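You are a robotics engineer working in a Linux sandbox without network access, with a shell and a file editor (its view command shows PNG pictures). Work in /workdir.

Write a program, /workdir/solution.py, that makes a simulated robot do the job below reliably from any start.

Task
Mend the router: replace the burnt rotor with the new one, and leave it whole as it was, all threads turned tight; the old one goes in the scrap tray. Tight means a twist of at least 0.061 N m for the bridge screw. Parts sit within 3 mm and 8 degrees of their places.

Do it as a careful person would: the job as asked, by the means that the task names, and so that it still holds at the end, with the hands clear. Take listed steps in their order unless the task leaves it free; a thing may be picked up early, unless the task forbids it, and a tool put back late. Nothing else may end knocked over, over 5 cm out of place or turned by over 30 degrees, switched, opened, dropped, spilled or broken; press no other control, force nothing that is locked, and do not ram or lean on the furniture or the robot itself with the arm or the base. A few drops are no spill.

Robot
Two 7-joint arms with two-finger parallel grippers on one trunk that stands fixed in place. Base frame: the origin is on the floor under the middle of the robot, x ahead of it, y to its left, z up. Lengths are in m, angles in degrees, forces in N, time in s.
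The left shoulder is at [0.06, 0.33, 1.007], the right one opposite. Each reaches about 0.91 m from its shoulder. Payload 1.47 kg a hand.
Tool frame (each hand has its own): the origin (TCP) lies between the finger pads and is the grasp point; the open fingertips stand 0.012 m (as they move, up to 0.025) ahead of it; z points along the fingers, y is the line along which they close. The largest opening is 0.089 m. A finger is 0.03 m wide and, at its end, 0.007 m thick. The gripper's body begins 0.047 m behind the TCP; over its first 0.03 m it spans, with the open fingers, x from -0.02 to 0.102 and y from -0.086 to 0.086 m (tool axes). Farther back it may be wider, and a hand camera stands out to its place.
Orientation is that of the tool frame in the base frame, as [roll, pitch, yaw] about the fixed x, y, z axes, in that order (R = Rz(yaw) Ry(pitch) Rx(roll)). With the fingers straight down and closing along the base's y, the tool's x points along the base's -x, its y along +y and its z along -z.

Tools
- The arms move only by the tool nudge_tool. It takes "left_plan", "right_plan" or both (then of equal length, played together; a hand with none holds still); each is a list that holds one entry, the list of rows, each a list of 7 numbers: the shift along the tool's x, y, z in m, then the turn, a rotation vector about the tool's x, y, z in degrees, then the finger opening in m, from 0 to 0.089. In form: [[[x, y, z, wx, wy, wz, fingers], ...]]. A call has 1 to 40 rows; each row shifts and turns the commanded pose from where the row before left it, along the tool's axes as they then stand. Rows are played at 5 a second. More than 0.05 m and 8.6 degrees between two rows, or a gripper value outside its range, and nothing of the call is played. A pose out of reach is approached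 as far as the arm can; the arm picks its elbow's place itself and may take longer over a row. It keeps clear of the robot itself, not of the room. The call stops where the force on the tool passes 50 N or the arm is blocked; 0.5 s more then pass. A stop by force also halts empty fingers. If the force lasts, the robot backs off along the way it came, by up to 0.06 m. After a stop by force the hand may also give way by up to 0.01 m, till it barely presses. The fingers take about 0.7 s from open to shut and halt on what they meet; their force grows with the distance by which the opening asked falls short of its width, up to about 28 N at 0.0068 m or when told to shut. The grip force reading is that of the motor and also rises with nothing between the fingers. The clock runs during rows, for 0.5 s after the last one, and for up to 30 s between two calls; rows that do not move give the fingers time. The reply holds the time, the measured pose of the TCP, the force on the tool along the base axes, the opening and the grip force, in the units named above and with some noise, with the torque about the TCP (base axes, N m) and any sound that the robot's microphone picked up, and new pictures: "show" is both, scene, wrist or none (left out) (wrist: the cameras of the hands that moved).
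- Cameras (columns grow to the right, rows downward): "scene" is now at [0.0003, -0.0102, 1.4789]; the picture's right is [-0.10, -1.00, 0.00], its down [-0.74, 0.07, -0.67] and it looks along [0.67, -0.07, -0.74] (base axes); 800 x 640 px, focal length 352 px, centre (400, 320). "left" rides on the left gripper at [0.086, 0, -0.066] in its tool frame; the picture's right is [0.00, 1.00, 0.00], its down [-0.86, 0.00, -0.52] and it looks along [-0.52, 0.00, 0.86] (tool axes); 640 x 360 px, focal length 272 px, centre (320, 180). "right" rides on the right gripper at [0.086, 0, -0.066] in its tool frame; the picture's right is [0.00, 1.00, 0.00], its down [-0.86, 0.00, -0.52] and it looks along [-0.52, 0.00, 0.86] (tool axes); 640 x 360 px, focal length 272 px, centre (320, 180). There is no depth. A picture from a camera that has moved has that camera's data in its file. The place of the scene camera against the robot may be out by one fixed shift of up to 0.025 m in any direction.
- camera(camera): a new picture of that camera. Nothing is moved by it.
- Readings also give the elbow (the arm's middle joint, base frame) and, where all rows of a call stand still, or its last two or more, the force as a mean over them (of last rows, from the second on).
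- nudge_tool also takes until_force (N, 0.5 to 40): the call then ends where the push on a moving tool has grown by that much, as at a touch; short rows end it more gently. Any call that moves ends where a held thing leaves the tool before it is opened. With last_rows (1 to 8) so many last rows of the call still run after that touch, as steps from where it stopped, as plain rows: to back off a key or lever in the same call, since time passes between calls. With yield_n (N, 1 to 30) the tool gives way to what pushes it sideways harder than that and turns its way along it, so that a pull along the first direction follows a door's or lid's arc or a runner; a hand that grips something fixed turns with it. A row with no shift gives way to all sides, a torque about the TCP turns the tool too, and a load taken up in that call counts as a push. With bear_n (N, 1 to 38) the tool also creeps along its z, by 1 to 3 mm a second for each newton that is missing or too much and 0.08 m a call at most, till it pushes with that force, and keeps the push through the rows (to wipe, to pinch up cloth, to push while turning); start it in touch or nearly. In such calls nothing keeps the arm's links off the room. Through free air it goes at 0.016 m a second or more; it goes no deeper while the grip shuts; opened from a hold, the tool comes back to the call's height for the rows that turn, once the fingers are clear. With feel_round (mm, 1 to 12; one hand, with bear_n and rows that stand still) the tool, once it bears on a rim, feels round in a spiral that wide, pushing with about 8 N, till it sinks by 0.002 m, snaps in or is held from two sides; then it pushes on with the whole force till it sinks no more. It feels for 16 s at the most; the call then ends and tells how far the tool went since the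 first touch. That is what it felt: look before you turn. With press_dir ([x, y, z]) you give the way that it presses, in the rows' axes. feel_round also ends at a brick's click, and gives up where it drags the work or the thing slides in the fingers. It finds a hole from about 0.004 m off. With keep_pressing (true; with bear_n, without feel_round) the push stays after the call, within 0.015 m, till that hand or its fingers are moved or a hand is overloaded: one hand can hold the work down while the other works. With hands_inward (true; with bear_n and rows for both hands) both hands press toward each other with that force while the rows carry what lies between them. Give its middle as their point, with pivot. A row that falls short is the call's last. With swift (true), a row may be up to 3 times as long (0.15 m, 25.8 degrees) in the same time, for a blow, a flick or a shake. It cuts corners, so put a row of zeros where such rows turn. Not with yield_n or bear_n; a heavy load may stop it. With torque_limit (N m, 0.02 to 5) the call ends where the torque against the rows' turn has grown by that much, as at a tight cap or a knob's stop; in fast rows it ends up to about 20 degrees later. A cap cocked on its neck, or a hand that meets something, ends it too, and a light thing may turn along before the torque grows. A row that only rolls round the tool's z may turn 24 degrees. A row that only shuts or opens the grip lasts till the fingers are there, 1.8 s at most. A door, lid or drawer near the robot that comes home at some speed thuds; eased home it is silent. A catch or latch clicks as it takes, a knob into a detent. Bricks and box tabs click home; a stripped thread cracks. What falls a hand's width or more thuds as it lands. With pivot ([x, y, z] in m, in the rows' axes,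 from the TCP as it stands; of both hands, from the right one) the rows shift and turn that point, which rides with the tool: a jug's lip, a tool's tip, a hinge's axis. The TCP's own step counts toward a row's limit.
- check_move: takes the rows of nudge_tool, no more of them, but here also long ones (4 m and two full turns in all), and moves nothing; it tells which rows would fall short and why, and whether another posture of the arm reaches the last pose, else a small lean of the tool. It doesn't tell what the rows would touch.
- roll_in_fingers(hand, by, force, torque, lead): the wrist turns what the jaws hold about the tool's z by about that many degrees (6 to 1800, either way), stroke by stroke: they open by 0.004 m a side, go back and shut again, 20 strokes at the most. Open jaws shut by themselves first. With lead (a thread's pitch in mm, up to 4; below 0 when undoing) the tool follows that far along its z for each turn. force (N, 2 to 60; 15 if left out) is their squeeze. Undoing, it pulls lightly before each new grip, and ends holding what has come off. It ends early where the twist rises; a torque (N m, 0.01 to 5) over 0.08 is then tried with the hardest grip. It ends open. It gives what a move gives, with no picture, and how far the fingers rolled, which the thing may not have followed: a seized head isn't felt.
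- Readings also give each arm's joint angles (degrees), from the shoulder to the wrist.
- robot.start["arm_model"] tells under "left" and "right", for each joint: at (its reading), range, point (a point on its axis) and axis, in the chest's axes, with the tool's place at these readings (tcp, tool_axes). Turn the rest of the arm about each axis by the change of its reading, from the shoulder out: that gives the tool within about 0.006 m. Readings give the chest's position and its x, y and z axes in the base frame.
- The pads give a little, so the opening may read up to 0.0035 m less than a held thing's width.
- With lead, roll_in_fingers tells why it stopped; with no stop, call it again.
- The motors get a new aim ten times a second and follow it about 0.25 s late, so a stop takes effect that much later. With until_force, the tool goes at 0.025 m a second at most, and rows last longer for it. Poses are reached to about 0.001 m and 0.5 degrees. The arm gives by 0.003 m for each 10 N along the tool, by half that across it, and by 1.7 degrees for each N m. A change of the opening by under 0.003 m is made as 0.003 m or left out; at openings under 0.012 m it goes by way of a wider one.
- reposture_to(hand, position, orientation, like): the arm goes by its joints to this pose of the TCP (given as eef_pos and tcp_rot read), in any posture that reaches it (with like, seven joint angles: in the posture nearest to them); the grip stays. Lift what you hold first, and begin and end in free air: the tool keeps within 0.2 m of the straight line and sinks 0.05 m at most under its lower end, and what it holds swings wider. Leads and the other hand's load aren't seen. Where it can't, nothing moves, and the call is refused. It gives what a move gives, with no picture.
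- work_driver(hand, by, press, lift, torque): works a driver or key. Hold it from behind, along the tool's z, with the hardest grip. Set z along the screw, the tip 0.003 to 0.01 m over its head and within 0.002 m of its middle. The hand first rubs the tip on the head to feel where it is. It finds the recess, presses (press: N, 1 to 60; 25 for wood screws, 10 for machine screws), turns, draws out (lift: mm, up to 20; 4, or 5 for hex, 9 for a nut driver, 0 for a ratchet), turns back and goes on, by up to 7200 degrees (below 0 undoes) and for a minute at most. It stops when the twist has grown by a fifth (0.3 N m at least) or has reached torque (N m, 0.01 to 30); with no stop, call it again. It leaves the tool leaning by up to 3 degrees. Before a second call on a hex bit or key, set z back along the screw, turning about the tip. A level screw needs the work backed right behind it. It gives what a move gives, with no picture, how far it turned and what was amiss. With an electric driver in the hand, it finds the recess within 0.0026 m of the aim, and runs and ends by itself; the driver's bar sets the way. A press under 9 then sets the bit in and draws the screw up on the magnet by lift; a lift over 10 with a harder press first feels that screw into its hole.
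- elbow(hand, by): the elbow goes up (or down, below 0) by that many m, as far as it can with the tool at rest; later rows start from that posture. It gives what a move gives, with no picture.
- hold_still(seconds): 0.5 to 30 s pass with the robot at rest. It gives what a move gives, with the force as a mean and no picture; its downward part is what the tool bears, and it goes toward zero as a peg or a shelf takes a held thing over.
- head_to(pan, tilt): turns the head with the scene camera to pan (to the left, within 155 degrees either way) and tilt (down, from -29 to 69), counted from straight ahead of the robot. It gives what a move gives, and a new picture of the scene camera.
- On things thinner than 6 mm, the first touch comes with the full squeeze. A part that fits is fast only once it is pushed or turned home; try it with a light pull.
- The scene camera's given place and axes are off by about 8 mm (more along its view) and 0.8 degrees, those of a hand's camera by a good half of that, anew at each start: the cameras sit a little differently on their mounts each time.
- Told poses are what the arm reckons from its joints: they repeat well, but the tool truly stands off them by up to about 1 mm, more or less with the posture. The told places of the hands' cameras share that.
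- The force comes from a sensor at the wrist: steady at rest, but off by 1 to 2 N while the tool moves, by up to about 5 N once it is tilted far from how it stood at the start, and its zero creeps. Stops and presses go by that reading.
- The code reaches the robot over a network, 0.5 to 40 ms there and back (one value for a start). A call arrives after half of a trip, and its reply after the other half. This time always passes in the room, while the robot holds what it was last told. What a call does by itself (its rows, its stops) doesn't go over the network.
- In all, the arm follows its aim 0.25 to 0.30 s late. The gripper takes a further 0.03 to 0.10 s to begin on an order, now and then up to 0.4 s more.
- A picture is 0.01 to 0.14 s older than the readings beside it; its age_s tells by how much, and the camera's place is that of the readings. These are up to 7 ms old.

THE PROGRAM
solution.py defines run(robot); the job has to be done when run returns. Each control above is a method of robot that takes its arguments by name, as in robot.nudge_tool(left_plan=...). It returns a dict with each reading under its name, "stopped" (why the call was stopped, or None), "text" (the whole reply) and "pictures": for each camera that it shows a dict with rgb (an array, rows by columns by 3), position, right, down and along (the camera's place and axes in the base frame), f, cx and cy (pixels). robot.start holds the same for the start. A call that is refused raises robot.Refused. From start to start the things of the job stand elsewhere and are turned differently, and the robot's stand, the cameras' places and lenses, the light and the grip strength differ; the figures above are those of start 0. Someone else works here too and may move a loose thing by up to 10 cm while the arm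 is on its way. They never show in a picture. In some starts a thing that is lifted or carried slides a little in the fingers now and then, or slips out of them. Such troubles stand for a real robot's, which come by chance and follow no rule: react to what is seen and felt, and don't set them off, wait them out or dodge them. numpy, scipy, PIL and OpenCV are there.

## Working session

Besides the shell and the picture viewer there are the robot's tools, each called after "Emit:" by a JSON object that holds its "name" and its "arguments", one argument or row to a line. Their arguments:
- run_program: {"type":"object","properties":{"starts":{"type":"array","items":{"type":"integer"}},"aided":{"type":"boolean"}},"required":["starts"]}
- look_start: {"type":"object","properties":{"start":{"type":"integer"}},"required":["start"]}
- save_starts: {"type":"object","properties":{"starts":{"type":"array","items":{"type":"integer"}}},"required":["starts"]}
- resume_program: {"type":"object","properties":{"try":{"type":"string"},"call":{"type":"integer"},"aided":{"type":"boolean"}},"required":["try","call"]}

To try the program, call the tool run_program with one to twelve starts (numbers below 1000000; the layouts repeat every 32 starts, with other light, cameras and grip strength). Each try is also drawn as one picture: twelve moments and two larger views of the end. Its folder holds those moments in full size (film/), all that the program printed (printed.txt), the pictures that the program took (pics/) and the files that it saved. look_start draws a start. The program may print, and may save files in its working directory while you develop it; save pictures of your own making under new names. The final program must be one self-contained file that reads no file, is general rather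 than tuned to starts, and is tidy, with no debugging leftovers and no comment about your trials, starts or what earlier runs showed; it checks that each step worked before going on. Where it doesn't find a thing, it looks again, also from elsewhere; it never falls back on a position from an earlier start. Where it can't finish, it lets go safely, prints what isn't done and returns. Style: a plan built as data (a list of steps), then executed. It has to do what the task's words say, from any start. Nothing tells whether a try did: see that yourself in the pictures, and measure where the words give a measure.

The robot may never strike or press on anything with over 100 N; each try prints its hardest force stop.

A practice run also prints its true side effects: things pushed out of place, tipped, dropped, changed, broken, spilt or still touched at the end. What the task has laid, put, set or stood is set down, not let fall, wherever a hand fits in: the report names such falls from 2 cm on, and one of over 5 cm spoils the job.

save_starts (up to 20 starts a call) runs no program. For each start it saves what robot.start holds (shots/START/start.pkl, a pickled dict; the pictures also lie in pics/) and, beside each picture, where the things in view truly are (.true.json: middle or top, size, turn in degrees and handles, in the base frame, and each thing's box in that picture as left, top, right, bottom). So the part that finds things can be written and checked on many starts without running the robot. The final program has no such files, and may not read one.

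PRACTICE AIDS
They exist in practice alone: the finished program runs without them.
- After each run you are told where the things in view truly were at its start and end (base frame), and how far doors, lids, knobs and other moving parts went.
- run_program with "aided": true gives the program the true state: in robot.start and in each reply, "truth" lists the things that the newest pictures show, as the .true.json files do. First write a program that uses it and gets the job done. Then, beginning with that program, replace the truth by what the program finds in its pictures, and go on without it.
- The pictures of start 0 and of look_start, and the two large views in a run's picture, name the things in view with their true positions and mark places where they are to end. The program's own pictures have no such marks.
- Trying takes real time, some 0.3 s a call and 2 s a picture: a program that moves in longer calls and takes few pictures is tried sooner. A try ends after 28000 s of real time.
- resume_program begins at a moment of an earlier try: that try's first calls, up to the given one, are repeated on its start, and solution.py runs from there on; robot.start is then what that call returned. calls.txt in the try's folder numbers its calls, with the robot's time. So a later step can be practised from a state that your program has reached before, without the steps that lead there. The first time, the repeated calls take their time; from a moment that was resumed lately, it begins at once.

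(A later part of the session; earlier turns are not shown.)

```bash
cd /workdir && cat src/c_hand.py && cat harness.py build.py
```

```text
# ---------------------------------------------------------------- moving

WIDE, SHUT = 0.089, 0.0
TCP = np.zeros(3)


def finger_shape(opening):
    return [box(17, 14, -60, 27, 0, i * (opening / MM / 2 + 13)) for i in BOTH]


def hand_balls(opening):
    """Balls (x, y, z, radius; mm, tool frame) that cover the fingers, the gripper, its camera and the wrist."""
    half = opening / MM / 2
    return np.array([(x, i * (half + out), z, 9) for i in BOTH for x in (-7, 7) for z, out in ((17, 2), (0, 4))]
                    + [(0, i * (half + 14), -24, 18) for i in BOTH] + [(0, y, -56, 22) for y in range(-64, 65, 32)]
                    + [(x, 0, -68, 25) for x in (45, 80)] + [(0, 0, z, 55) for z in range(-260, -120, 40)])


def distance(shape, points):
    """How far the points are from a shape, in its frame."""
    gaps = []
    for corner, x, y, half_x, half_y, bottom, top in shape:
        beyond = np.maximum(np.abs(points[:, :2] - (x, y)) - (half_x - corner, half_y - corner), 0)
        aside = np.maximum(np.linalg.norm(beyond, axis=1) - corner, 0)
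        gaps.append(np.hypot(aside, points[:, 2] - np.clip(points[:, 2], bottom, top)))
    return np.min(gaps, 0)


class Hand:
    """One arm. Rows count from the pose last commanded, so it keeps that pose: as goal and as the frame aim."""

    def __init__(self, robot, side):
        self.robot, self.side, self.reply = robot, side, robot.start
        sign = 1 if side == 'left' else -1
        self.shoulder = np.array([0.06, 0.33 * sign, 1.007])
        self.rest = pose((0.3, 0.42 * sign - 0.04, 1.08), 0)
        self.mount = np.eye(4)
        self.opening = WIDE
        self.goal = pose(self.position, sign * (160 + self.read('joint angles')[6]))
        self.resync()

    def read(self, name):
        return np.array(self.reply[f'{self.side}_{name}'], float)

    @property
    def position(self):
        return self.read('eef_pos')

    @property
    def tool(self):
        return frame(self.position, Rotation.from_euler('xyz', self.read('tcp_rot'), True).as_rotvec(True))

    def resync(self):
        self.aim = self.tool
        yaw, fingers = yaw_of(self.aim, self.goal[3]), self.aim[:3, 2]
        self.goal = pose(self.position, yaw, np.degrees(np.arctan2(fingers @ heading(yaw), -fingers[2])))

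    def spare_reach(self, goal):
        """How much farther the arm could stretch at this pose."""
        tool = tool_frame(goal)
        x, y, z = apply(inverse(tool), self.shoulder)
        return 0.645 - np.hypot(np.hypot(x, y) - 0.076, z + 0.247)

    def row(self, goal, opening=None):
        self.goal = goal
        self.opening = self.opening if opening is None else opening
        step = inverse(self.aim) @ tool_frame(goal)
        shift, turn = origin(step).round(4), Rotation.from_matrix(step[:3, :3]).as_rotvec(True).round(2)
        self.aim = self.aim @ frame(shift, turn)
        return [*shift.tolist(), *turn.tolist(), float(self.opening)]

    def rows(self, goal, step=0.04):
        """Rows along the straight way to the goal, drawn in toward the shoulder where it leaves the reach."""
        way = goal - self.goal
        count = int(np.linalg.norm(way[:3]) / step + np.linalg.norm(way[3:]) / 8.3 - 1e-6) + 1
        poses = np.linspace(self.goal, goal, count + 1)[1:]
        for between in poses[:-1]:
            while self.spare_reach(between) < min(self.spare_reach(self.goal), self.spare_reach(goal), 0.01) - MM:
                between[:3] += MM * heading(bearing(self.shoulder - between[:3]))
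        return [self.row(between) for between in poses]

    def play(self, rows, **options):
        """Plays the rows and tells whether a touch that was asked for ended them."""
        for first in range(0, len(rows), 40):
            self.reply = self.robot.nudge_tool(**{f'{self.side}_plan': [rows[first:first + 40]]}, **options)
            stop = self.reply['stopped']
            if stop and 'as much as was asked' in stop:
                return True
            if stop:
                self.resync()
                raise (Dropped if 'left the tool' in stop else Trouble)(stop)
        return False

    def move(self, *goals, step=0.04, still=1):
        for _ in range(2):
            rows = [row for goal in goals for row in self.rows(goal, step)]
            self.play(rows + [self.row(self.goal) for _ in range(still)])
            if np.linalg.norm(apply(self.tool - self.aim, [TCP, 0.1 * UP, (0.1, 0, 0)]), axis=1).max() < 0.004:
                return
            self.resync()
            goals = goals[-1:]
        raise Trouble(f'the {self.side} hand fell short of its goal')

    def feel(self, rise, force, step=MM):
        """Goes straight up or down till the force has grown by so much, and tells whether it has."""
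        touched = self.play(self.rows(raised(self.goal, rise), step), until_force=force)
        if touched:
            self.goal = raised(self.goal, self.position[2] - self.goal[2])
            self.aim[2, 3] = self.goal[2]
        return touched

    def fingers(self, opening):
        """Opens or shuts the fingers and returns the opening that they reach."""
        self.play([self.row(self.goal, opening) for _ in range(4)])
        return self.read('opening')

    def pause(self):
        self.reply = self.robot.hold_still(seconds=0.5)

    def look(self, screens=()):
        shot = self.robot.camera(camera=self.side)['pictures'][self.side]
        return Picture(shot, self.mount, [(finger_shape(self.read('opening')), self.tool), *screens])




# ======================================================================= development harness
import pickle as _pk, base64 as _b64, traceback as _tb, time as _time
np.set_printoptions(precision=4, suppress=True, linewidth=200)
class _D: calls=0; pics=0; step=0; truth={}; t=0; log=None; job=None
def _log(*a):
    print(*a, file=_D.log); _D.log.flush()
def _six(F): return '[%s | %s]' % (' '.join('%.2f'%v for v in F[:3,3]*1e3), ' '.join('%.2f'%v for v in Rotation.from_matrix(F[:3,:3]).as_rotvec(degrees=True)))
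def _truth(reply):
    seen={}
    for t in reply.get('truth') or []:
        if 'centre' not in t: continue
        seen.setdefault(t['name'],[]).append((*t['centre'],t['yaw'],t['tilt']))
    for n,v in seen.items():
        if _D.truth.get(n)!=v and n!='leaflet': _log('        T',n,v)
        _D.truth[n]=v
class _Robot:
    def __init__(s, robot): s._r=robot; s.start=robot.start; s.Refused=robot.Refused
    def __getattr__(s, name):
        f=getattr(s._r,name)
        def call(**kw):
            r=_D.reply=f(**kw); _D.calls+=1; _D.t=r.get('time_s',_D.t)
            side='left' if 'left_plan' in kw or kw.get('camera')=='left' or kw.get('hand')=='left' else 'right'
            if name=='nudge_tool':
                h=getattr(_D.job,side); g=lambda k:np.array(r[f'{side}_{k}']); rows=kw[side+'_plan'][0]
                who=[f.name for f in _tb.extract_stack()[:-1] if f.name not in('run','play','call','_dev_run','<module>','wrapped')][-2:]
                tool=frame(g('eef_pos'), Rotation.from_euler('xyz', g('tcp_rot'), True).as_rotvec(True))
                _log('%4d %6.1f %-24s %s n%-2d'%(_D.calls,_D.t,'.'.join(who),side[0],len(rows)),g('eef_pos'),'y%.0f l%.0f'%tuple(h.goal[3:]),'e',np.round((g('eef_pos')-h.goal[:3])*1e3,1),
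                     'F',g('force'),'T',g('torque'),'g',g('opening'),r.get('heard',''),(r['stopped'] or '')[14:70])
            _truth(r); return r
        return call
_look=Hand.look
def _dev_look(self,*a,**k):
    p=_look(self,*a,**k); _D.pics+=1; name='p%02d_%03d.pkl'%(_D.step,_D.pics); p.name=name
    _pk.dump(dict(_D.reply['pictures'][self.side],tool=self.tool,mount=self.mount.copy(),screens=p.screens,truth=_D.reply.get('truth'),opening=self.read('opening'),held=getattr(_D.job,'held',None)),open(name,'wb'))
    _log('     picture',name); return p
Hand.look=_dev_look
_find=find
def find(thing,pictures,*a,**k):
    t0=_time.process_time(); r=_find(thing,pictures,*a,**k)
    _log('     find',thing.name,None if r is None else (_six(r),'support %.2f'%support(thing.shape,r,pictures,2)),'%.1fs'%(_time.process_time()-t0)); return r
_lih=Job.look_in_hand
def _dev_lih(self,hand,thing,*a,**k):
    before=self.held.copy(); r=_lih(self,hand,thing,*a,**k)
    _log('     HELD',thing.name,'was',_six(before@frame(thing.grip*UP)),'change',_six(r),'' if np.allclose(before,self.held) else 'TAKEN'); return r
Job.look_in_hand=_dev_lih
_missed=Search.missed
def _dev_missed(self,spot): _log('     MISSED',np.round(spot*1e3,2)); _missed(self,spot)
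Search.missed=_dev_missed
_twist=Job.twist
def _dev_twist(self): r=_twist(self); _log('     TWIST %.3f'%r); return r
Job.twist=_dev_twist
_THINGS={t.name:t for t in globals().values() if isinstance(t,Thing)}
class _P(_pk.Pickler):
    def persistent_id(s,o):
        if isinstance(o,Thing): return 'T'+o.name
        if isinstance(o,_Robot): return 'R'
        if isinstance(o,dict) and 'left_eef_pos' in o: return 'S'
def _save(job,name):
    def flat(o): return {k:v for k,v in o.__dict__.items()}
    st={k:v for k,v in job.__dict__.items() if k not in('left','right','overview')}
    st['_hands']={s:flat(getattr(job,s)) for s in('left','right')}
    st['_over']=[(cv2.imencode('.jpg',p.rgb,[1,92])[1].tobytes(),p.told,p.focal,p.middle,p.screens) for p in job.overview]
    st['_calls']=_D.calls
    _P(open(name,'wb')).dump(st)
def _restore(job,robot,blob):
    import io
    class U(_pk.Unpickler):
        def persistent_load(s,i): return robot if i=='R' else robot.start if i=='S' else _THINGS[i[1:]]
    st=U(io.BytesIO(_b64.b64decode(blob))).load()
    for s,d in st.pop('_hands').items(): getattr(job,s).__dict__.update(d)
    job.overview[:]=[Picture(dict(rgb=cv2.imdecode(np.frombuffer(b,np.uint8),1),position=T[:3,3],right=T[:3,0],down=T[:3,1],along=T[:3,2],f=f,cx=m[0]+.5,cy=m[1]+.5),job.left.mount,sc) for b,T,f,m,sc in st.pop('_over')]
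    _D.calls=st.pop('_calls'); job.__dict__.update(st)
def _wrap(number,name,step):
    def wrapped(job,*a):
        _D.step=number
        if not hasattr(_D,'done%d'%number): _save(job,'s%02d.pk'%number); setattr(_D,'done%d'%number,1)
        _log('=== %d %s (call %d, t %.0f)'%(number,name,_D.calls,_D.t))
        try: return step(job,*a)
        except Exception as e:
            _log('!!!',_tb.format_exc()); print('!!! step',number,name,'t',_D.t,repr(e)[:150]); raise
    return wrapped
_run=run
_init=Job.__init__
def _dev_init(self,robot):
    _D.job=self; _init(self,robot)
    if _RESUME: _restore(self,robot,_RESUME)
Job.__init__=_dev_init
def run(robot):
    _D.log=open('log.txt','w'); _truth(robot.start)
    PLAN[:]=[(name,_wrap(i,name,step),*a) for i,(name,step,*a) in enumerate(PLAN)][_FIRST:_LAST]
    try: _run(_Robot(robot))
    except Exception: print('CRASH',_tb.format_exc()[-400:])
    print('end: t',_D.t,'calls',_D.calls,'pictures',_D.pics)
"""build.py final | build.py [last=N] [resume=RUN:STEP] [extra=file]"""
import sys,glob,base64,re
src=''.join(open(f).read() for f in sorted(glob.glob('/workdir/src/*.py')))
o=dict(a.split('=') for a in sys.argv[1:] if '=' in a)
if 'final' not in sys.argv:
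    first,blob=0,None
    if 'resume' in o:
        run,step=o['resume'].split(':'); first=int(o.get('first',step)); d=sorted(glob.glob(f'/workdir/runs/{run}*'))[0]
        blob=base64.b64encode(open(f'{d}/s{int(step):02d}.pk','rb').read())
        print(d,[l for l in open(d+'/log.txt') if l.startswith(f'=== {step} ')][0])
    if 'extra' in o: src+='\n\n'+open(o['extra']).read()
    src+=open('/workdir/harness.py').read()+f'_FIRST,_LAST,_RESUME={first},{o.get("last")},{blob!r}\n'
open('/workdir/solution.py','w').write(src)
compile(src,'solution.py','exec')
```

```bash
cd /workdir && cat src/d_job.py
```

```text
# ---------------------------------------------------------------- the job

BENCH = 0.74
SURVEY = [pose((0.42, 0.22, 1.08), 9, 15), pose((0.42, -0.08, 1.08), 9, 15)]
FINGER = 0.025       # from the TCP to the tips of shut fingers
PLATE = 0.1203       # from the bench to the top of the bridge's plate
HEAD = 0.0047        # from there to the top of a screw that is home
SCREW_GAP = 0.013
SWING = 48           # how far the driver is turned to either side
TIGHT = 0.1          # N m
SENSOR = 0.14        # from the TCP back to the wrist's force sensor


class Search:
    """Where a hole may lie, given where it was missed."""

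    def __init__(self, spread, tolerance):
        ticks = np.arange(-20, 21) * 0.2 * MM
        self.spots = np.stack(np.meshgrid(ticks, ticks, [0.0], indexing='ij'), -1)[:, :, 0]
        self.odds = (1 + ((self.spots[..., :2] / spread) ** 2).sum(2) / 4) ** -3
        self.tolerance = tolerance
        self.aim, self.drift = np.zeros(3), np.zeros(3)      # the drift is how far the hand lands off its aim

    def next(self):
        """Where to aim next."""
        chance = cv2.GaussianBlur(self.odds, (0, 0), self.tolerance / (0.4 * MM))
        self.aim = self.spots.reshape(-1, 3)[chance.argmax()] - self.drift
        return self.aim

    def missed(self, spot):
        away = np.linalg.norm(self.spots[..., :2] - spot[:2], axis=2)
        self.odds *= 1 - 0.8 * np.exp(-(away / self.tolerance) ** 4)
        self.drift += 0.4 * ((spot - self.aim) * (1, 1, 0) - self.drift)


class Job:
    def __init__(self, robot):
        self.left, self.right = Hand(robot, 'left'), Hand(robot, 'right')
        self.places = {}      # the frame of each thing that stands somewhere
        self.screws = {}      # for each side, the point where its screw enters the bridge
        self.overview = []
        self.held = None      # the frame of the carried thing in the tool's
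        self.aside = np.zeros(3)

    # ------------------------------------------------------------ the lie of the land

    @property
    def router(self):
        return self.places[BODY]

    def seat(self, thing):
        return self.router @ frame(thing.seat * UP)

    def set_router(self, place, parts):
        self.places[BODY] = place
        self.places.update({part: self.seat(part) for part in parts})

    def scenery(self, *without):
        return [(thing.shape, place) for thing, place in self.places.items() if thing not in without]

    def room(self, goal, opening, *without):
        """The gap between a hand at this pose and the things around."""
        balls = hand_balls(opening)
        middles = apply(tool_frame(goal), balls[:, :3] * MM)
        return MM * min((distance(shape, apply(inverse(place), middles) / MM) - balls[:, 3]).min()
                        for shape, place in self.scenery(*without))

    def travel(self, hand, goal, hang=0.04):
        """Takes the hand over everything to a pose high above the goal."""
        clear = hang + max((origin(place)[2] + thing.height for thing, place in self.places.items()), default=0)
        ends = []
        for end in (hand.goal, goal):
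            heights = np.linspace(0.04, 0.012, 8) + clear - end[2]
            ends.append(raised(end, next((z for z in heights if hand.spare_reach(raised(end, z)) > 0), heights[-1])))
        while hand.spare_reach(ends[1]) < 0 and hang > 0.1:
            ends[1][:3] += MM * heading(bearing(hand.shoulder - ends[1][:3]))
        hand.move(*ends[int(hand.goal[2] > ends[0][2]):], still=2)

    def survey(self):
        hand = self.left
        self.right.move(self.right.rest)
        for view in SURVEY:
            hand.move(view, still=2)
            self.overview.append(hand.look())
        place = find(ROUTER, self.overview, (0.62, 0.05, BENCH), 0.25)
        if place is None:
            raise Trouble('the router is not to be seen')
        yaw = yaw_of(place, 90, 180)
        for turn, lean, back, height in ((-90, 25, 0.08, 0.21), (0, 0, 0, 0.22), (90, 0, 0, 0.22), (180, 20, 0.07, 0.21)):
            hand.move(pose(origin(place) + height * UP - back * heading(yaw + turn), yaw + turn, lean), still=2)
            self.overview.append(hand.look())
        place = fit(ROUTER.shape, upright(origin(place), yaw), self.overview, (10, 10, 5, 0, 0, 5), 20,
                    mount_slack=(4, 4, 4, 0.5, 0.5, 0.5))
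        self.set_router(place, (OLD_ROTOR, RING, BRIDGE, CAP))
        for picture in self.overview:
            picture.screens.append((ROUTER.shape, place))
        for thing, height in ((NEW_ROTOR, 0), (TRAY, 0), (DRIVER, DRIVER.seat)):
            found = find(thing, self.overview, origin(place) + height * UP, 0.36)
            if found is None:
                raise Trouble(f'the {thing.name} is not to be seen')
            self.places[thing] = found

    def free_spot(self, thing):
        """A frame on bare bench, in easy reach and away from the other things."""
        grid = bench_grid(origin(self.router), 0.3)
        bare = colour_map('bench', self.overview, grid) > 0.35
        space = cv2.distanceTransform(np.pad(bare, 1).astype(np.uint8), cv2.DIST_L2, 5)[1:-1, 1:-1] * CELL
        spots = grid[space > thing.radius + 0.025]
        wish = apply(self.router, (0.1, 0.13, 0))
        for shape, place in self.scenery(thing):
            spots = spots[distance(shape, apply(inverse(place), spots + 0.01 * UP) / MM) * MM > thing.radius + 0.045]
        for spot in spots[np.linalg.norm(spots - wish, axis=1).argsort()][::5]:
            goal = pose(spot + (thing.grip + thing.depth) * UP, yaw_of(self.router))
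            if self.left.spare_reach(raised(goal, 0.2)) > 0.01 and self.room(goal, WIDE, thing) > 0.03:
                return upright(spot, goal[3])
        raise Trouble(f'there is no free spot for the {thing.name}')

    # ------------------------------------------------------------ carrying

    @staticmethod
    def grip_pose(thing, place, yaw, lean=0):
        return pose_with(thing.depth * UP, origin(place) + thing.grip * UP, yaw, lean)

    def carry_pose(self, point, yaw):
        """The pose that stands the carried thing upright on a point."""
        across, _, along = self.held[:3, 2]
        return pose_with(origin(self.held), point, yaw, np.degrees(np.arctan2(-across, -along)))

    def grasp(self, hand, thing, yaw, lean=0):
        """Comes down round the thing and shuts the fingers on it."""
        place = self.places[thing]
        goal = self.grip_pose(thing, place, yaw, lean)
        hand.move(raised(goal, 0.03))
        if hand.feel(-0.03, 3, 3 * MM):
            raise Trouble(f'the fingers met something on their way round the {thing.name}')
        if abs(hand.fingers(SHUT) - thing.width) > 0.003:
            raise Trouble(f'the fingers did not get the {thing.name}')
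        self.held = inverse(hand.tool) @ upright(origin(place), yaw_of(hand.tool))
        self.held[1, 3] = 0
        del self.places[thing]

    def look_in_hand(self, hand, thing):
        picture = hand.look(self.scenery())
        place = fit(thing.shape, hand.tool @ self.held, [picture], (3, 0, 3, 0, 4, 0), pivot=thing.grip)
        change = inverse(hand.tool @ self.held @ frame(thing.grip * UP)) @ place @ frame(thing.grip * UP)
        if np.linalg.norm(origin(change)) > 0.0035 or abs(change[0, 2]) > 0.07:
            self.held = inverse(hand.tool) @ place
        return change

    def take_out(self, thing):
        hand, yaw = self.left, yaw_of(self.router)
        hand.opening = min(thing.width + 0.018, WIDE)
        self.travel(hand, self.grip_pose(thing, self.seat(thing), yaw))
        self.grasp(hand, thing, yaw)
        if hand.feel(0.012, 30 if thing is CAP else 12, 2 * MM):
            raise Trouble(f'the {thing.name} does not come off')
        hand.move(raised(hand.goal, thing.entry - 0.004), step=0.006)
        self.travel(hand, hand.goal, thing.grip + thing.depth)
        self.look_in_hand(hand, thing)

    def set_down(self, thing):
        hand, spot = self.left, self.free_spot(thing)
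        self.travel(hand, self.carry_pose(origin(spot), yaw_of(spot)), thing.grip + thing.depth)
        self.look_in_hand(hand, thing)
        hand.move(self.carry_pose(origin(spot) + 0.012 * UP, yaw_of(spot)))
        if not hand.feel(-0.022, 2.5):
            raise Trouble(f'the {thing.name} did not meet the bench')
        self.places[thing] = upright(origin(hand.tool @ self.held), yaw_of(hand.tool))
        hand.fingers(min(thing.width + 0.018, WIDE))
        hand.move(raised(hand.goal, 0.05), step=0.02, still=2)
        hand.look(self.scenery(thing))

    def scrap(self):
        """Stands the rotor's foot in the tray and lowers its head, letting it swivel between the pads."""
        hand, tray, length = self.left, self.places[TRAY], OLD_ROTOR.grip
        grip, floor = apply(self.held, length * UP), origin(tray) + 0.008 * UP

        def laying(way, lean, tilt, foot=0.055):
            point = floor + (foot - length * np.sin(tilt)) * heading(way) + length * np.cos(tilt) * UP
            return pose_with(grip, point, nearest(way + 180, 160), -lean)

        def merit(askew, end, lean):
            first, last = (laying(yaw_of(tray) + end + askew, lean, np.radians(tilt)) for tilt in (min(lean, 40), 80))
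            reach = min(hand.spare_reach(goal) for goal in (raised(first, 0.04), last))
            return min(self.room(last, 0.032, TRAY), 0.03) + 3 * min(reach, 0.01) - abs(askew) * 4e-4 - lean * 1e-4

        askew, end, lean = max(product(range(-18, 19, 6), (0, 180), range(0, 57, 14)), key=lambda way: merit(*way))
        way = yaw_of(tray) + end + askew
        first = laying(way, lean, np.radians(min(lean, 40)))
        self.travel(hand, first, 0.108)
        hand.look()
        hand.move(raised(first, 0.03))
        if not hand.feel(-0.04, 3):
            raise Trouble('the burnt rotor did not meet the floor of the tray')
        point = apply(hand.tool, grip) - floor
        tilt = np.arccos(min((point[2] + 0.003) / length, 1))
        foot = point @ heading(way) + length * np.sin(tilt)
        rows = [hand.row(laying(way, lean, angle, np.interp(angle, (0.85, 1.4), (foot, 0.055))))
                for angle in np.linspace(tilt, 1.4, 36)]
        hand.play(rows, until_force=12)
        hand.resync()
        hand.fingers(0.031)
        hand.move(raised(hand.goal, 0.08), step=0.02, still=2)
        hand.look()

    def pick_up(self, thing):
        hand = self.left
        hand.opening = min(thing.width + 0.022, WIDE)
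        for _ in range(4):
            last = self.places[thing]
            yaw, lean = self.approach(thing)
            self.travel(hand, self.grip_pose(thing, last, yaw, lean))
            for half in (0.13, 0.02)[:1 if thing is CAP else 2]:
                place = find(thing, [hand.look(self.scenery(thing))], origin(last) * (1, 1, 0) + origin(self.router) * UP, half)
                if place is None:
                    raise Trouble(f'the {thing.name} is not to be seen')
                self.places[thing] = upright(origin(place), yaw_of(place, yaw_of(last), 180) if thing.period else yaw_of(last))
                if np.linalg.norm(origin(place) - origin(last)) > 0.01:
                    break
                hand.move(raised(self.grip_pose(thing, place, yaw, lean), 0.05), still=2)
            else:
                self.grasp(hand, thing, *self.approach(thing))
                hand.move(raised(hand.goal, 0.02), step=0.005)
                return
        raise Trouble(f'the {thing.name} does not stay where it is')

    def approach(self, thing):
        """The yaw and lean at which to take a thing from the bench."""
        place, hand = self.places[thing], self.left
        if thing is not NEW_ROTOR:
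            return yaw_of(place), 0

        def merit(yaw, lean):
            goal = self.grip_pose(thing, place, yaw, lean)
            return (min(self.room(goal, 0.045, thing), 0.03) + 3 * min(hand.spare_reach(raised(goal, 0.135)), 0.005)
                    - lean * 5e-4 - abs(yaw - yaw_of(self.router)) * 1e-5)

        return max(product(range(9, 300, 15), (0, 12, 24, 36)), key=lambda way: merit(*way))

    def put_in(self, thing):
        hand, seat, yaw = self.left, self.seat(thing), yaw_of(self.router)
        if hand.spare_reach(self.carry_pose(origin(seat) + (thing.entry + 0.04) * UP, yaw)) < 0:
            yaw += 180
        self.travel(hand, self.carry_pose(origin(seat), yaw), thing.grip + thing.depth)
        self.look_in_hand(hand, thing)
        self.lower_in(hand, thing, seat, yaw)
        hand.look()

    def lower_in(self, hand, thing, seat, yaw):
        """Feels the way into the seat by light touches, pushing harder only where the part is guided."""
        search, level = Search((1.0 * MM, 0.6 * MM), 0.6 * MM), thing.entry + 0.003
        seat = upright(origin(seat), yaw)
        hand.move(self.carry_pose(origin(seat) + (level + 0.008) * UP, yaw), step=0.02)
        for _ in range(30):
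            hand.move(self.carry_pose(apply(seat, search.next() + (level + 0.003) * UP), yaw))
            hand.feel(-level - 0.008, 2)
            if 0.003 < self.offset(hand, seat)[2] < thing.guided:
                hand.feel(-self.offset(hand, seat)[2] - 0.005, 7)
            offset = self.offset(hand, seat)
            if offset[2] < 0.003:
                self.places[thing] = seat
                hand.fingers(min(thing.width + 0.018, WIDE))
                return hand.move(raised(hand.goal, 0.05), step=0.02, still=2)
            search.missed(offset)
            level = min(level, offset[2])
            hand.move(raised(hand.goal, 0.003))
        raise Trouble(f'the {thing.name} does not go in')

    def offset(self, hand, place):
        """Where the foot of the carried thing is in a frame."""
        return origin(inverse(place) @ hand.tool @ self.held)

    # ------------------------------------------------------------ the screws

    def screw_pose(self, side, turn=0, rise=0.5 * MM):
        """The fingers stand off to the outside, clear of the bridge's boss."""
        return pose_with((0.01 * side, 0, FINGER), self.screws[side] + rise * UP, yaw_of(self.router) + turn)

    def reach_screw(self, side):
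        hand = self.left
        hand.opening = 0.016
        if np.linalg.norm(hand.position - self.screw_pose(side)[:3]) > 0.1:
            self.travel(hand, self.screw_pose(side))
        hand.move(raised(hand.goal, max(self.screw_pose(side, 0, 0.018)[2] - hand.goal[2], 0)), self.screw_pose(side, 0, 0.018))

    def feel_screw(self, side):
        """Finds the plate with the fingertips, and the screw by where the shut fingers pull the hand."""
        hand = self.left
        self.screws[side] = apply(self.router, (side * SCREW_SPAN, 0, PLATE))
        self.reach_screw(side)
        hand.opening = SCREW_GAP
        hand.move(self.screw_pose(side, 0, 0.008))
        if not hand.feel(-0.014, 2, 0.5 * MM) or abs(hand.position[2] - self.screw_pose(side, 0, 0)[2]) > 0.0035:
            raise Trouble('the fingertips did not meet the bridge beside its screw')
        self.screws[side][2] = hand.position[2] - FINGER
        normals, offsets = [], []
        for turn in (-30, 30, -30, 30):
            hand.move(self.screw_pose(side, turn))
            if not 0.006 < hand.fingers(SHUT) < 0.0095:
                raise Trouble('the fingers did not get the screw')
            normals.append(hand.tool[:2, 1])
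            offsets.append(normals[-1] @ apply(hand.tool, (0.01 * side, 0, FINGER))[:2])
            hand.fingers(SCREW_GAP)
        self.screws[side][:2] = np.linalg.lstsq(normals, offsets, rcond=None)[0]
        if len(self.screws) == 2:
            middle = (self.screws[1] + self.screws[-1]) / 2 - PLATE * UP
            yaw = (bearing(self.screws[1] - self.screws[-1]) + yaw_of(self.router)) / 2
            self.set_router(upright(middle, yaw), (OLD_ROTOR, RING, BRIDGE))

    def twirl(self, side, strokes, way):
        """Turns a screw between the fingertips, a sixth of a turn a stroke; going in, they press it down."""
        hand, rise = self.left, (0.5 if way > 0 else 1.3) * MM
        hand.move(self.screw_pose(side, -30 * way, rise))
        rows = []
        for _ in range(strokes):
            rows += [hand.row(hand.goal, SHUT)]
            rows += [hand.row(self.screw_pose(side, turn * way)) for turn in (-10, 10, 30, 30)]
            rows += [hand.row(hand.goal, SCREW_GAP)]
            rows += [hand.row(self.screw_pose(side, turn * way, rise)) for turn in (10, -10, -30, -30)]
        hand.play(rows, swift=True)

    def thread_holds(self):
        hand, start = self.left, self.left.goal
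        if hand.fingers(SHUT) < 0.006:
            raise Trouble('the screw is not between the fingers')
        holds = hand.feel(0.004, 3)
        hand.move(start, step=MM)
        hand.fingers(SCREW_GAP)
        return holds

    def undo_screw(self, side):
        for strokes in (40, 8, 8):
            self.twirl(side, strokes, 1)
            if not self.thread_holds():
                return
        raise Trouble('the screw does not come out')

    def run_screw_in(self, side):
        hand = self.left
        self.reach_screw(side)
        hand.feel(-0.016, 2)
        hand.fingers(SHUT)
        hand.fingers(SCREW_GAP)
        for _ in range(4):
            self.twirl(side, 8, -1)
            if self.thread_holds():
                return self.twirl(side, 36, -1)
        raise Trouble('the screw does not catch in its thread')

    # ------------------------------------------------------------ the driver

    def head(self, side):
        """The frame on top of a screw's head, with the yaw of the hand that holds the driver."""
        return upright(self.screws[side] + HEAD * UP, bearing(origin(self.router) - self.right.shoulder) - 180)

    def take_driver(self):
        hand, place = self.right, self.places[DRIVER]
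        self.withdraw(self.left)
        yaw = yaw_of(self.head(1), -160)
        stands = [(self.head(side), yaw + SWING * i) for side in BOTH for i in BOTH] + [(place @ frame(0.15 * UP), yaw)]
        lean = next((lean for lean in range(-20, -60, -5)
                     if all(hand.spare_reach(self.grip_pose(DRIVER, *stand, lean)) > 0.01 for stand in stands)), -60)
        hand.opening = 0.046
        self.travel(hand, self.grip_pose(DRIVER, place, yaw, lean))
        hand.look()
        self.grasp(hand, DRIVER, yaw, lean)
        self.rack = hand.tool @ self.held
        if hand.feel(DRIVER.entry + 0.005, 8, 3 * MM):
            raise Trouble('the driver does not come out of its rack')

    def sight_driver(self):
        """The hand that holds the driver can't see its tip, so the other hand's camera looks from the side."""
        head = self.head(1)
        yaw = yaw_of(head, -160)
        self.travel(self.right, self.carry_pose(origin(head), yaw), DRIVER.grip + DRIVER.depth)
        self.left.opening = WIDE
        self.left.move(pose(origin(head) + 0.11 * UP - 0.15 * heading(yaw + 90), yaw + 450, 32), still=2)
        picture = self.left.look(self.scenery())
        place = fit(DRIVER.shape, self.right.tool @ self.held, [picture], (4, 0, 4, 0, 3, 0), pivot=DRIVER.grip)
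        self.held = inverse(self.right.tool) @ place
        self.left.move(self.left.rest)

    def peck(self, head, spot):
        """Sets the driver's tip down at a spot of a screw's head and returns where it comes to rest."""
        hand = self.right
        above = self.carry_pose(apply(head, spot), yaw_of(head, -160) + SWING)
        hand.move(raised(hand.goal, max(above[2] - hand.goal[2], 0)), above, step=0.01)
        self.unloaded = hand.read('force')
        if not hand.feel(-spot[2] - 0.008, 2, 0.7 * MM):
            raise Trouble('the driver did not meet the screw')
        return self.offset(hand, head)

    def twist(self):
        """The twist on the driver. Taken about the line from its tip to the wrist's sensor, it is free of side loads."""
        hand = self.right
        tip, sensor = origin(hand.tool @ self.held), apply(hand.tool, -SENSOR * UP)
        torque = hand.read('torque') + np.cross(hand.position - tip, hand.read('force'))
        return torque @ (sensor - tip) / (sensor - tip)[2]

    def stroke(self, head):
        """Turns the driver in the socket's mouth, where it drops in and takes the screw along; tells if that is tight."""
        hand, yaw = self.right, yaw_of(head, -160)
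        spot = apply(head, self.offset(hand, head) * (1, 1, 0))
        for turn in range(SWING - 4, -SWING - 1, -4):
            push = hand.read('force') - self.unloaded
            spot = np.r_[spot[:2] + 0.12 * MM * push[:2], origin(hand.tool @ self.held)[2] - 0.8 * MM]
            hand.move(self.carry_pose(spot, yaw + turn))
            tight = self.twist() > TIGHT and min(hand.pause() or self.twist() for _ in range(2)) > TIGHT
            if tight:
                break
        hand.move(self.carry_pose(spot + 0.8 * MM * UP, yaw + turn + 8))
        return tight

    def tighten(self, side):
        """Pecks at the screw's head till the tip sinks into the socket's mouth, and turns it there."""
        hand, head = self.right, self.head(side) @ frame(self.aside)
        search = Search((0.9 * MM, 0.7 * MM), 0.55 * MM)
        top = self.peck(head, (0, -0.002, 0.015))[2]
        top = max(top, self.peck(head, (0, 0.002, top + 0.004))[2])
        for _ in range(40):
            tip = self.peck(head, search.next() + (top + 0.003) * UP)
            top = max(top, tip[2])
            if tip[2] < top - 0.6 * MM:
                if self.stroke(head):
                    self.aside = origin(inverse(self.head(side)) @ head) + tip * (1, 1, 0)
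                    return hand.move(raised(hand.goal, 0.015), step=0.003)
                if self.offset(hand, head)[2] < top - 1.9 * MM:
                    continue
            search.missed(tip)
        raise Trouble('the screw does not get tight')

    def return_driver(self):
        hand, yaw = self.right, yaw_of(self.rack, -160)
        self.travel(hand, self.carry_pose(origin(self.rack), yaw), DRIVER.grip + DRIVER.depth)
        self.lower_in(hand, DRIVER, self.rack, yaw)
        hand.look()
        self.withdraw(hand)

    def press_cap(self):
        hand = self.left
        top = origin(self.seat(CAP)) + CAP.height * UP
        goal = pose(top + FINGER * UP, hand.goal[3])
        hand.move(raised(goal, 0.02))
        hand.fingers(SHUT)
        hand.feel(-0.035, 28)
        hand.move(raised(goal, 0.04))
        hand.fingers(WIDE)
        hand.look()

    def withdraw(self, hand=None):
        hand = hand or self.left
        self.travel(hand, hand.rest)
        hand.move(hand.rest)


PLAN = [
    ('find the router and the things round it', Job.survey),
    ('pull the cap off', Job.take_out, CAP),
    ('set the cap down', Job.set_down, CAP),
    ('find the first screw', Job.feel_screw, 1),
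    ('undo the first screw', Job.undo_screw, 1),
    ('find the second screw', Job.feel_screw, -1),
    ('undo the second screw', Job.undo_screw, -1),
    ('lift the bridge off', Job.take_out, BRIDGE),
    ('set the bridge down', Job.set_down, BRIDGE),
    ('lift the brush ring off', Job.take_out, RING),
    ('set the brush ring down', Job.set_down, RING),
    ('draw the burnt rotor out', Job.take_out, OLD_ROTOR),
    ('lay the burnt rotor in the tray', Job.scrap),
    ('pick up the new rotor', Job.pick_up, NEW_ROTOR),
    ('put the new rotor in', Job.put_in, NEW_ROTOR),
    ('pick up the brush ring', Job.pick_up, RING),
    ('put the brush ring on', Job.put_in, RING),
    ('pick up the bridge', Job.pick_up, BRIDGE),
    ('put the bridge on', Job.put_in, BRIDGE),
    ('run the first screw in', Job.run_screw_in, 1),
    ('run the second screw in', Job.run_screw_in, -1),
    ('take the driver', Job.take_driver),
    ('look at the driver', Job.sight_driver),
    ('tighten the first screw', Job.tighten, 1),
    ('tighten the second screw', Job.tighten, -1),
    ('put the driver back', Job.return_driver),
    ('pick up the cap', Job.pick_up, CAP),
    ('put the cap on', Job.put_in, CAP),
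    ('press the cap home', Job.press_cap),
    ('take the hands away', Job.withdraw),
]


def run(robot):
    job = Job(robot)
    for number, (name, step, *arguments) in enumerate(PLAN):
        try:
            step(job, *arguments)
        except (Trouble, robot.Refused) as trouble:
            print(f'Could not {name}: {trouble}.')
            return
```

```bash
cd /workdir && ls runs old; grep -l work_driver -r --include=*.py . | head -20; grep -l work_driver runs/*/calls.txt | head -20; cat x2.py; cat tw.py lg.py sl.py
```

```text
old:
e1.py
e10.py
e11.py
e12.py
e13.py
e14.py
e2.py
e3.py
e4.py
e5.py
e6.py
e7.py
e8.py
e9.py

runs:
003_start8
004_start8
005_start8
006_start8
007_start8
008_start8
009_start8
010_start8
011_start8
012_start8
013_start8
014_start8
015_start8
016_start8
017_start8
018_start8
019_start8
020_start12
020_start14
020_start17
020_start2
020_start7
020_start9
021_start14
021_start7
021_start8
022_start2
022_start21
022_start3
022_start8
023_start2
023_start21
023_start3
023_start8
024_start2
024_start21
024_start3
024_start8
025_start3
026_start0
026_start1
026_start11
026_start2
026_start21
026_start3
026_start8
026_start9
027_start3
028_start0
029_start0
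030_start0
./runs/011_start8/solution.py
./old/e7.py
runs/011_start8/calls.txt
TIGHT=0.25
def _take(self):
    hand, place = self.right, self.places[DRIVER]
    self.withdraw(self.left)
    yaw = yaw_of(self.head(1), -160); lean=LEAN
    hand.opening = 0.046
    self.travel(hand, self.grip_pose(DRIVER, place, yaw, lean))
    self.grasp(hand, DRIVER, yaw, lean)
    self.rack = hand.tool @ self.held
    hand.feel(DRIVER.entry + 0.005, 8, 3 * MM)
LEAN=-5
PLAN[21]=('take',_take)
PLAN[23],PLAN[24]=PLAN[24],PLAN[23]
def _stroke(self, head):
    hand, yaw = self.right, yaw_of(head, -160)
    spot = apply(head, self.offset(hand, head) * (1, 1, 0)); z0=self.offset(hand, head)[2]
    def stroke(turn):
        nonlocal spot
        push = hand.read('force') - self.unloaded
        spot = np.r_[spot[:2] + 0.12 * MM * push[:2], origin(hand.tool @ self.held)[2] - 0.8 * MM]
        hand.move(self.carry_pose(spot, yaw + turn)); self.twist()
        if self.offset(hand, head)[2] < z0 - 1.2*MM:
            for _ in range(3): hand.pause(); self.twist()
    for turn in range(SWING+6, SWING+130, 6): stroke(turn)
    for turn in range(turn, SWING-40, -6): stroke(turn)
    raise Trouble('done')
Job.stroke=_stroke
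SWING=0
PLAN[22]=('go',lambda job: job.travel(job.right, job.carry_pose(origin(job.head(-1)), yaw_of(job.head(1),-160)), 0.092))
import re,glob,sys
f=glob.glob(f'runs/{sys.argv[1]}*/log.txt')[0]; line=''
for l in open(f):
    m=re.match(r' *(\d+) +([\d.]+) (\S+) +r n\d+ +\[([^\]]*)\] y(-?\d+) l(-?\d+).* F \[([^\]]*)\]',l)
    if l.startswith('==='): print(line); line=''; print(l.strip())
    elif m and m[3].startswith(('stroke','peck.feel')): print(line); line='%s %s z%.1f y%s F[%s]'%(m[1],m[3][:6],1e3*float(m[4].split()[2]),m[5],' '.join(m[7].split()))
    elif 'TWIST' in l: line+=' tw'+l.split()[1]
    elif 'MISSED' in l: line+=' '+' '.join(l.split())
    elif 'T bridge screw' in l: line+=' S'+str(re.findall(r', (-?\d+)\.0, \d+\)',l))
    elif 'T hex' in l: line+=' D'+re.search(r'\((.*)\)',l)[1].replace(' ','')[12:]
print(line)
import sys,re,glob
d=sorted(glob.glob(f'/workdir/runs/{sys.argv[1]}*'))[0] if not sys.argv[1].startswith('runs') else sys.argv[1]
steps=[int(x) for x in sys.argv[2].split(',')] if len(sys.argv)>2 and sys.argv[2]!='all' else None
lim=int(sys.argv[3]) if len(sys.argv)>3 else 10**6
cur=None;n=0
for l in open(d+'/log.txt'):
    if l.startswith('==='): cur=int(l.split()[1]); n=0
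    if steps is None or cur in steps:
        if l.startswith(('  File','    ~','    try','    raise','Traceback','!!! Trace','    self.','    hand.','    return')) or '^^' in l or not l.strip(): continue
        l=re.sub(r' +',' ',l.rstrip()).replace('[ ','[').replace(' ]',']')
        l=re.sub(r'\[(-?0\.\d+) (-?0\.\d*) (-?[01]\.\d*)\] y',lambda m:'%.1f %.1f %.1f y'%tuple(1e3*float(x) for x in m.groups()),l)
        l=re.sub(r'\(left hand\): |\(right hand\): ','',l); l=re.sub(r'the force on the tool changed.*','TOUCH',l)
        if '-T' not in sys.argv: l=re.sub(r' T \[[^\]]*\] g',' g',l)
        n+=1
        if n<=lim: print(l[:190])
"""slides of held things, from truth in the logs"""
import re,glob,sys,numpy as np
W={'router cap':.066,'bearing bridge':.024,'brush ring':.056,'new rotor':.0228,'burnt rotor':.0228,'hex screwdriver':.0245}
for f in sorted(sum([glob.glob(f'runs/{a}*/log.txt') for a in sys.argv[1:]],[])):
    ref={};cur=None;n=0;out=[];step=None;seen={}
    for l in open(f):
        if l.startswith('==='): step=l.split()[1]
        m=re.match(r' *(\d+) +([\d.]+) (\S+) +([lr]) n\d+ +\[([^\]]*)\] y(-?\d+) l(-?\d+).* g ([\d.]+)(.*)',l)
        if m:
            cur=(int(m[1]),m[3],m[4],np.array(m[5].split(),float),int(m[6]),int(m[7]),float(m[8]))
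            if 'left the tool' in m[9]: out.append(f'DROP step {step} call {m[1]} t {m[2]}')
            for k in list(ref):
                if ref[k][3]==cur[2] and abs(cur[6]-W[k])>0.0025: del ref[k]
        m=re.match(r' +T (.*) \[\((.*?)\)',l)
        if m and m[1] in W:
            v=np.array(m[2].split(','),float)
            if cur and abs(cur[6]-W[m[1]])<0.0025 and np.linalg.norm(v[:3]-cur[3])<0.075:
                d=v[:3]-cur[3]; a=np.radians(cur[4]); d=np.array([d[0]*np.cos(a)+d[1]*np.sin(a),-d[0]*np.sin(a)+d[1]*np.cos(a),d[2]])*1e3
                if m[1] in ref:
                    if (np.abs(d-ref[m[1]][0]).max()>2.6 or abs(v[4]-ref[m[1]][1])>2) and abs(cur[5]-ref[m[1]][2])<3 and not cur[1].startswith('scrap'):
                        out.append(f'{m[1]} step {step} call {cur[0]} {cur[1]} d {np.round(d-ref[m[1]][0],1)} tilt {ref[m[1]][1]}->{v[4]}')
                else: n+=1
                ref[m[1]]=(d,v[4],cur[5],cur[2])
            elif m[1] in seen and np.linalg.norm(v[:3]-seen[m[1]][:3])>0.006 and m[1] not in ref and np.linalg.norm(v[:3]-cur[3])>0.075: out.append(f'MOVED {m[1]} step {step} call {cur[0]} {seen[m[1]]} -> {v}')
            seen[m[1]]=v
        m=re.match(r' +T scrap tray \[\((.*?)\)',l)
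        if m:
            v=np.array(m[1].split(','),float)
            if 'tray' in seen and np.linalg.norm(v[:3]-seen['tray'][:3])>0.006: out.append(f'MOVED tray step {step} call {cur[0]} {seen["tray"]} -> {v}')
            seen['tray']=v
    print(f.split('/')[1],'holds',n,'last step',step); [print('    ',o) for o in out]
```

```bash
cd /workdir && cat old/e7.py; ls runs/011_start8; cat runs/011_start8/printed.txt | head -80; grep work_driver runs/011_start8/calls.txt
```

```text
def run(robot):
    L,R,st=setup(robot)
    R.go([0.35,-0.35,1.1])
    c=np.array([0.549,0.094,0])
    L.go(c+[0,0,0.96],down(9))
    L.go(c+[0,0,0.866],step=0.01); L.fine(c+[0,0,0.866],down(9))
    L.go(g=0,still=5)
    L.go(c+[0,0,0.874],step=0.001); L.go(c+[0,0,0.95],step=0.01)
    L.go([0.43,0.22,0.95]); L.go([0.43,0.22,0.80]); L.go([0.43,0.22,0.78],until_force=3,step=0.002)
    L.go(g=0.089,still=4); L.go(L.p+[0,0,0.2]); L.snap('a')
    print('MARK',st['last']['time_s'])
    L.go([0.4,0.3,1.05])
    d=np.array([0.632,-0.1155,0])
    R.go(d+[0,0,0.93],down(-81),still=2); R.snap('d0')
    R.go(d+[0,0,0.85],step=0.01); R.fine(d+[0,0,0.85],down(-81)); R.snap('d1')
    R.go(g=0,still=5); R.snap('d2')
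    R.go(d+[0,0,0.92],step=0.005); R.snap('d3'); print(tr(st,'hex screwdriver'))
    R.go(d+[0,0,0.98])
    s=c+Rot.from_euler('z',9,degrees=True).apply([0,-0.023,0])
    R.go(s+[0,0,0.98]); R.go(s+[0,0,0.967],step=0.005,still=2); R.snap('d4'); print(tr(st,'hex screwdriver'),tr(st,'bridge screw'))
    for k in range(3):
        rep=robot.work_driver(hand='right',by=-720,press=10,lift=5); st['last']=rep; R.sync(); R.say()
        print(rep['time_s'],rep['text'][rep['text'].find('head pan'):]); print(tr(st,'hex screwdriver'),tr(st,'bridge screw'))
        R.snap(f'w{k}')
a.pkl
a.png
calls.txt
d0.pkl
d0.png
d1.pkl
d1.png
d2.pkl
d2.png
d3.pkl
d3.png
d4.pkl
d4.png
film
film.png
pics
printed.txt
solution.py
w0.pkl
w0.png
w1.pkl
w1.png
w2.pkl
w2.png
 r [ 0.3499 -0.3501  1.0995] e [-0.1 -0.1 -0.5] [0.1 0.  0. ] F [-0.1  0.4  0. ] T [-0.05 -0.02 -0.01] g 0.0889 0.0 J7 -159.7  
 l [0.5492 0.0944 0.9607] e [0.2 0.4 0.7] [-0.1 -0.1 -0.2] F [ 0.   0.1 -0.1] T [0. 0. 0.] g 0.0889 0.0 J7 -153.7  
 l [0.5484 0.0938 0.8665] e [-0.6 -0.2  0.5] [-0.1 -0.  -0.2] F [-0.1  0.1  0.1] T [-0.01 -0.01  0.  ] g 0.0889 0.0 J7 -157.6  
fine l [0.5497 0.0941 0.8655] e [ 0.1 -0.1  0. ] [-0.2 -0.   0.1] F [-0.1 -0.1  0. ] T [ 0.02 -0.01  0.  ] g 0.0889 0.1 J7 -157.2  
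fine l [0.5493 0.0944 0.8655] e [ 0.4  0.3 -0.5] [ 0.2 -0.1 -0.1] F [ 0.2 -0.1  0.1] T [0.02 0.04 0.  ] g 0.0889 0.0 J7 -157.3  
 l [0.5494 0.0937 0.866 ] e [ 0.5 -0.4  0. ] [ 0.1 -0.1 -0.2] F [ 1.4 -2.6 -0.2] T [0.05 0.07 0.03] g 0.0661 19.9 J7 -157.3  
 l [0.5492 0.0937 0.8739] e [ 0.2 -0.3 -0.1] [ 0.1 -0.1 -0.2] F [ 0.  -0.1 -0.9] T [ 0.01  0.01 -0.02] g 0.0661 19.8 J7 -156.9 pop 
 l [0.5488 0.0941 0.9503] e [-0.2  0.1  0.3] [ 0.1 -0.1 -0.1] F [-0.2 -0.1 -0.6] T [ 0.02 -0.02  0.  ] g 0.0661 19.6 J7 -154.1  
 l [0.4301 0.2197 0.9495] e [ 0.1 -0.3 -0.5] [ 0.1 -0.1 -0.2] F [ 0.1 -0.3 -0.6] T [ 0.05  0.02 -0.01] g 0.0661 20.0 J7 -142.1  
 l [0.4301 0.2202 0.7998] e [ 0.1  0.2 -0.2] [ 0.1 -0.1 -0.2] F [ 0.1  0.1 -0.7] T [-0.01  0.    0.  ] g 0.0661 19.8 J7 -157.8  
 l [0.4299 0.22   0.7881] e [-0.1  0.   8.1] [ 0.1 -0.1 -0.2] F [0.3 0.  0.3] T [0.03 0.04 0.  ] g 0.0661 20.0 J7 -160.9  stopped in row 9 (left hand): the force on the tool changed by as much as was asked; the commanded pose now lies on the row's line, as far along as th
 l [0.4299 0.22   0.7881] e [0. 0. 0.] [0. 0. 0.] F [-0.1  0.2  0.2] T [-0.01 -0.01  0.  ] g 0.0889 0.0 J7 -160.9  
 l [0.4304 0.2204 0.9875] e [ 0.5  0.4 -0.6] [-0.1 -0.2  0.1] F [0.1 0.  0. ] T [0.   0.04 0.  ] g 0.0889 0.1 J7 -142.0  
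MARK 26.0
 l [0.4002 0.3008 1.0505] e [0.2 0.8 0.5] [-0.2 -0.2  0.1] F [-0.3  0.4  0. ] T [-0.06 -0.04 -0.02] g 0.0889 0.1 J7 -145.5  
 r [ 0.6319 -0.1157  0.9288] e [-0.1 -0.2 -1.2] [-0.   0.2  0.1] F [-0.3  0.  -0.1] T [-0.01 -0.04  0.  ] g 0.0889 0.0 J7 -88.5  
 r [ 0.6314 -0.1154  0.8493] e [-0.6  0.1 -0.7] [-0.   0.2  0.1] F [-0.3  0.   0.2] T [ 0.01 -0.05 -0.01] g 0.0889 0.1 J7 -89.8  
fine r [ 0.6322 -0.1163  0.8495] e [-0.4 -0.7 -1.2] [ 0.  -0.1  0.2] F [-0.2 -0.1  0.1] T [ 0.02 -0.04 -0.01] g 0.0889 0.0 J7 -89.9  
fine r [ 0.6323 -0.1152  0.8496] e [-0.1 -0.4 -1.6] [-0.   0.1  0.2] F [-0.4  0.1  0.1] T [ 0.   -0.07  0.  ] g 0.0889 0.1 J7 -89.8  
 r [ 0.6324 -0.1151  0.8502] e [-0.  -0.3 -1. ] [-0.   0.1  0.2] F [-0.3  0.  -0.2] T [-0.01 -0.04 -0.02] g 0.0258 20.1 J7 -89.7  
 r [ 0.6324 -0.1153  0.9187] e [ 0.4  0.2 -1.3] [-0.   0.1  0.2] F [-0.5  0.  -0.4] T [ 0.01 -0.06 -0.01] g 0.0258 19.7 J7 -88.5  
[([0.632, -0.116, 0.877], -81.0, 0)]
 r [ 0.6322 -0.1155  0.978 ] e [ 0.2  0.  -2. ] [-0.   0.2  0.2] F [ 0.   0.  -0.9] T [0.01 0.01 0.  ] g 0.0258 19.4 J7 -87.2  
 r [0.553  0.0714 0.9788] e [ 0.4  0.1 -1.2] [0.1 0.  0.1] F [-0.4  0.  -0.4] T [ 0.02 -0.05 -0.02] g 0.0258 19.9 J7 -67.3  
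 r [0.553  0.0718 0.966 ] e [ 0.4  0.5 -1. ] [0.1 0.  0.1] F [-0.1 -0.2 -0.5] T [ 0.02 -0.02  0.01] g 0.0258 19.8 J7 -67.4  
[([0.553, 0.071, 0.924], -81.0, 0)] [([0.552, 0.071, 0.854], -81.0, 0)]
 r [0.5524 0.0703 0.9596] e [0. 0. 0.] [0. 0. 0.] F [-0.6 -0.7  1. ] T [-0.05 -0.02 -0.01] g 0.0258 20.0 J7 63.0  the bit has found no recess
108.4 head pan, tilt: [4.9, 50.6]
turned: 0.0
stopped: the bit has found no recess
[([0.552, 0.071, 0.918], 146.0, 1)] [([0.545, 0.117, 0.854], -81.0, 0), ([0.552, 0.071, 0.854], -87.0, 0)]
 r [0.5499 0.0701 0.9669] e [0. 0. 0.] [0. 0. 0.] F [ 0.2  0.  -0.9] T [ 0.    0.05 -0.01] g 0.0258 20.5 J7 -151.4  
157.6 head pan, tilt: [4.9, 50.6]
turned: -704.0
[([0.551, 0.07, 0.925], 18.0, 3)] [([0.545, 0.117, 0.854], -81.0, 0), ([0.552, 0.071, 0.856], -17.0, 0)]
 r [0.5436 0.0759 0.9613] e [0. 0. 0.] [0. 0. 0.] F [-0.1  0.2 -0.5] T [-0.03 -0.03 -0.02] g 0.0255 19.8 J7 -140.3  the bit has found no recess
187.6 head pan, tilt: [4.9, 50.6]
turned: -302.0
stopped: the bit has found no recess
[([0.545, 0.076, 0.92], 2.0, 3)] [([0.545, 0.117, 0.854], -81.0, 0), ([0.552, 0.071, 0.857], -97.0, 0)]
30 108.4 s work_driver
32 157.6 s work_driver
34 187.6 s work_driver
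```

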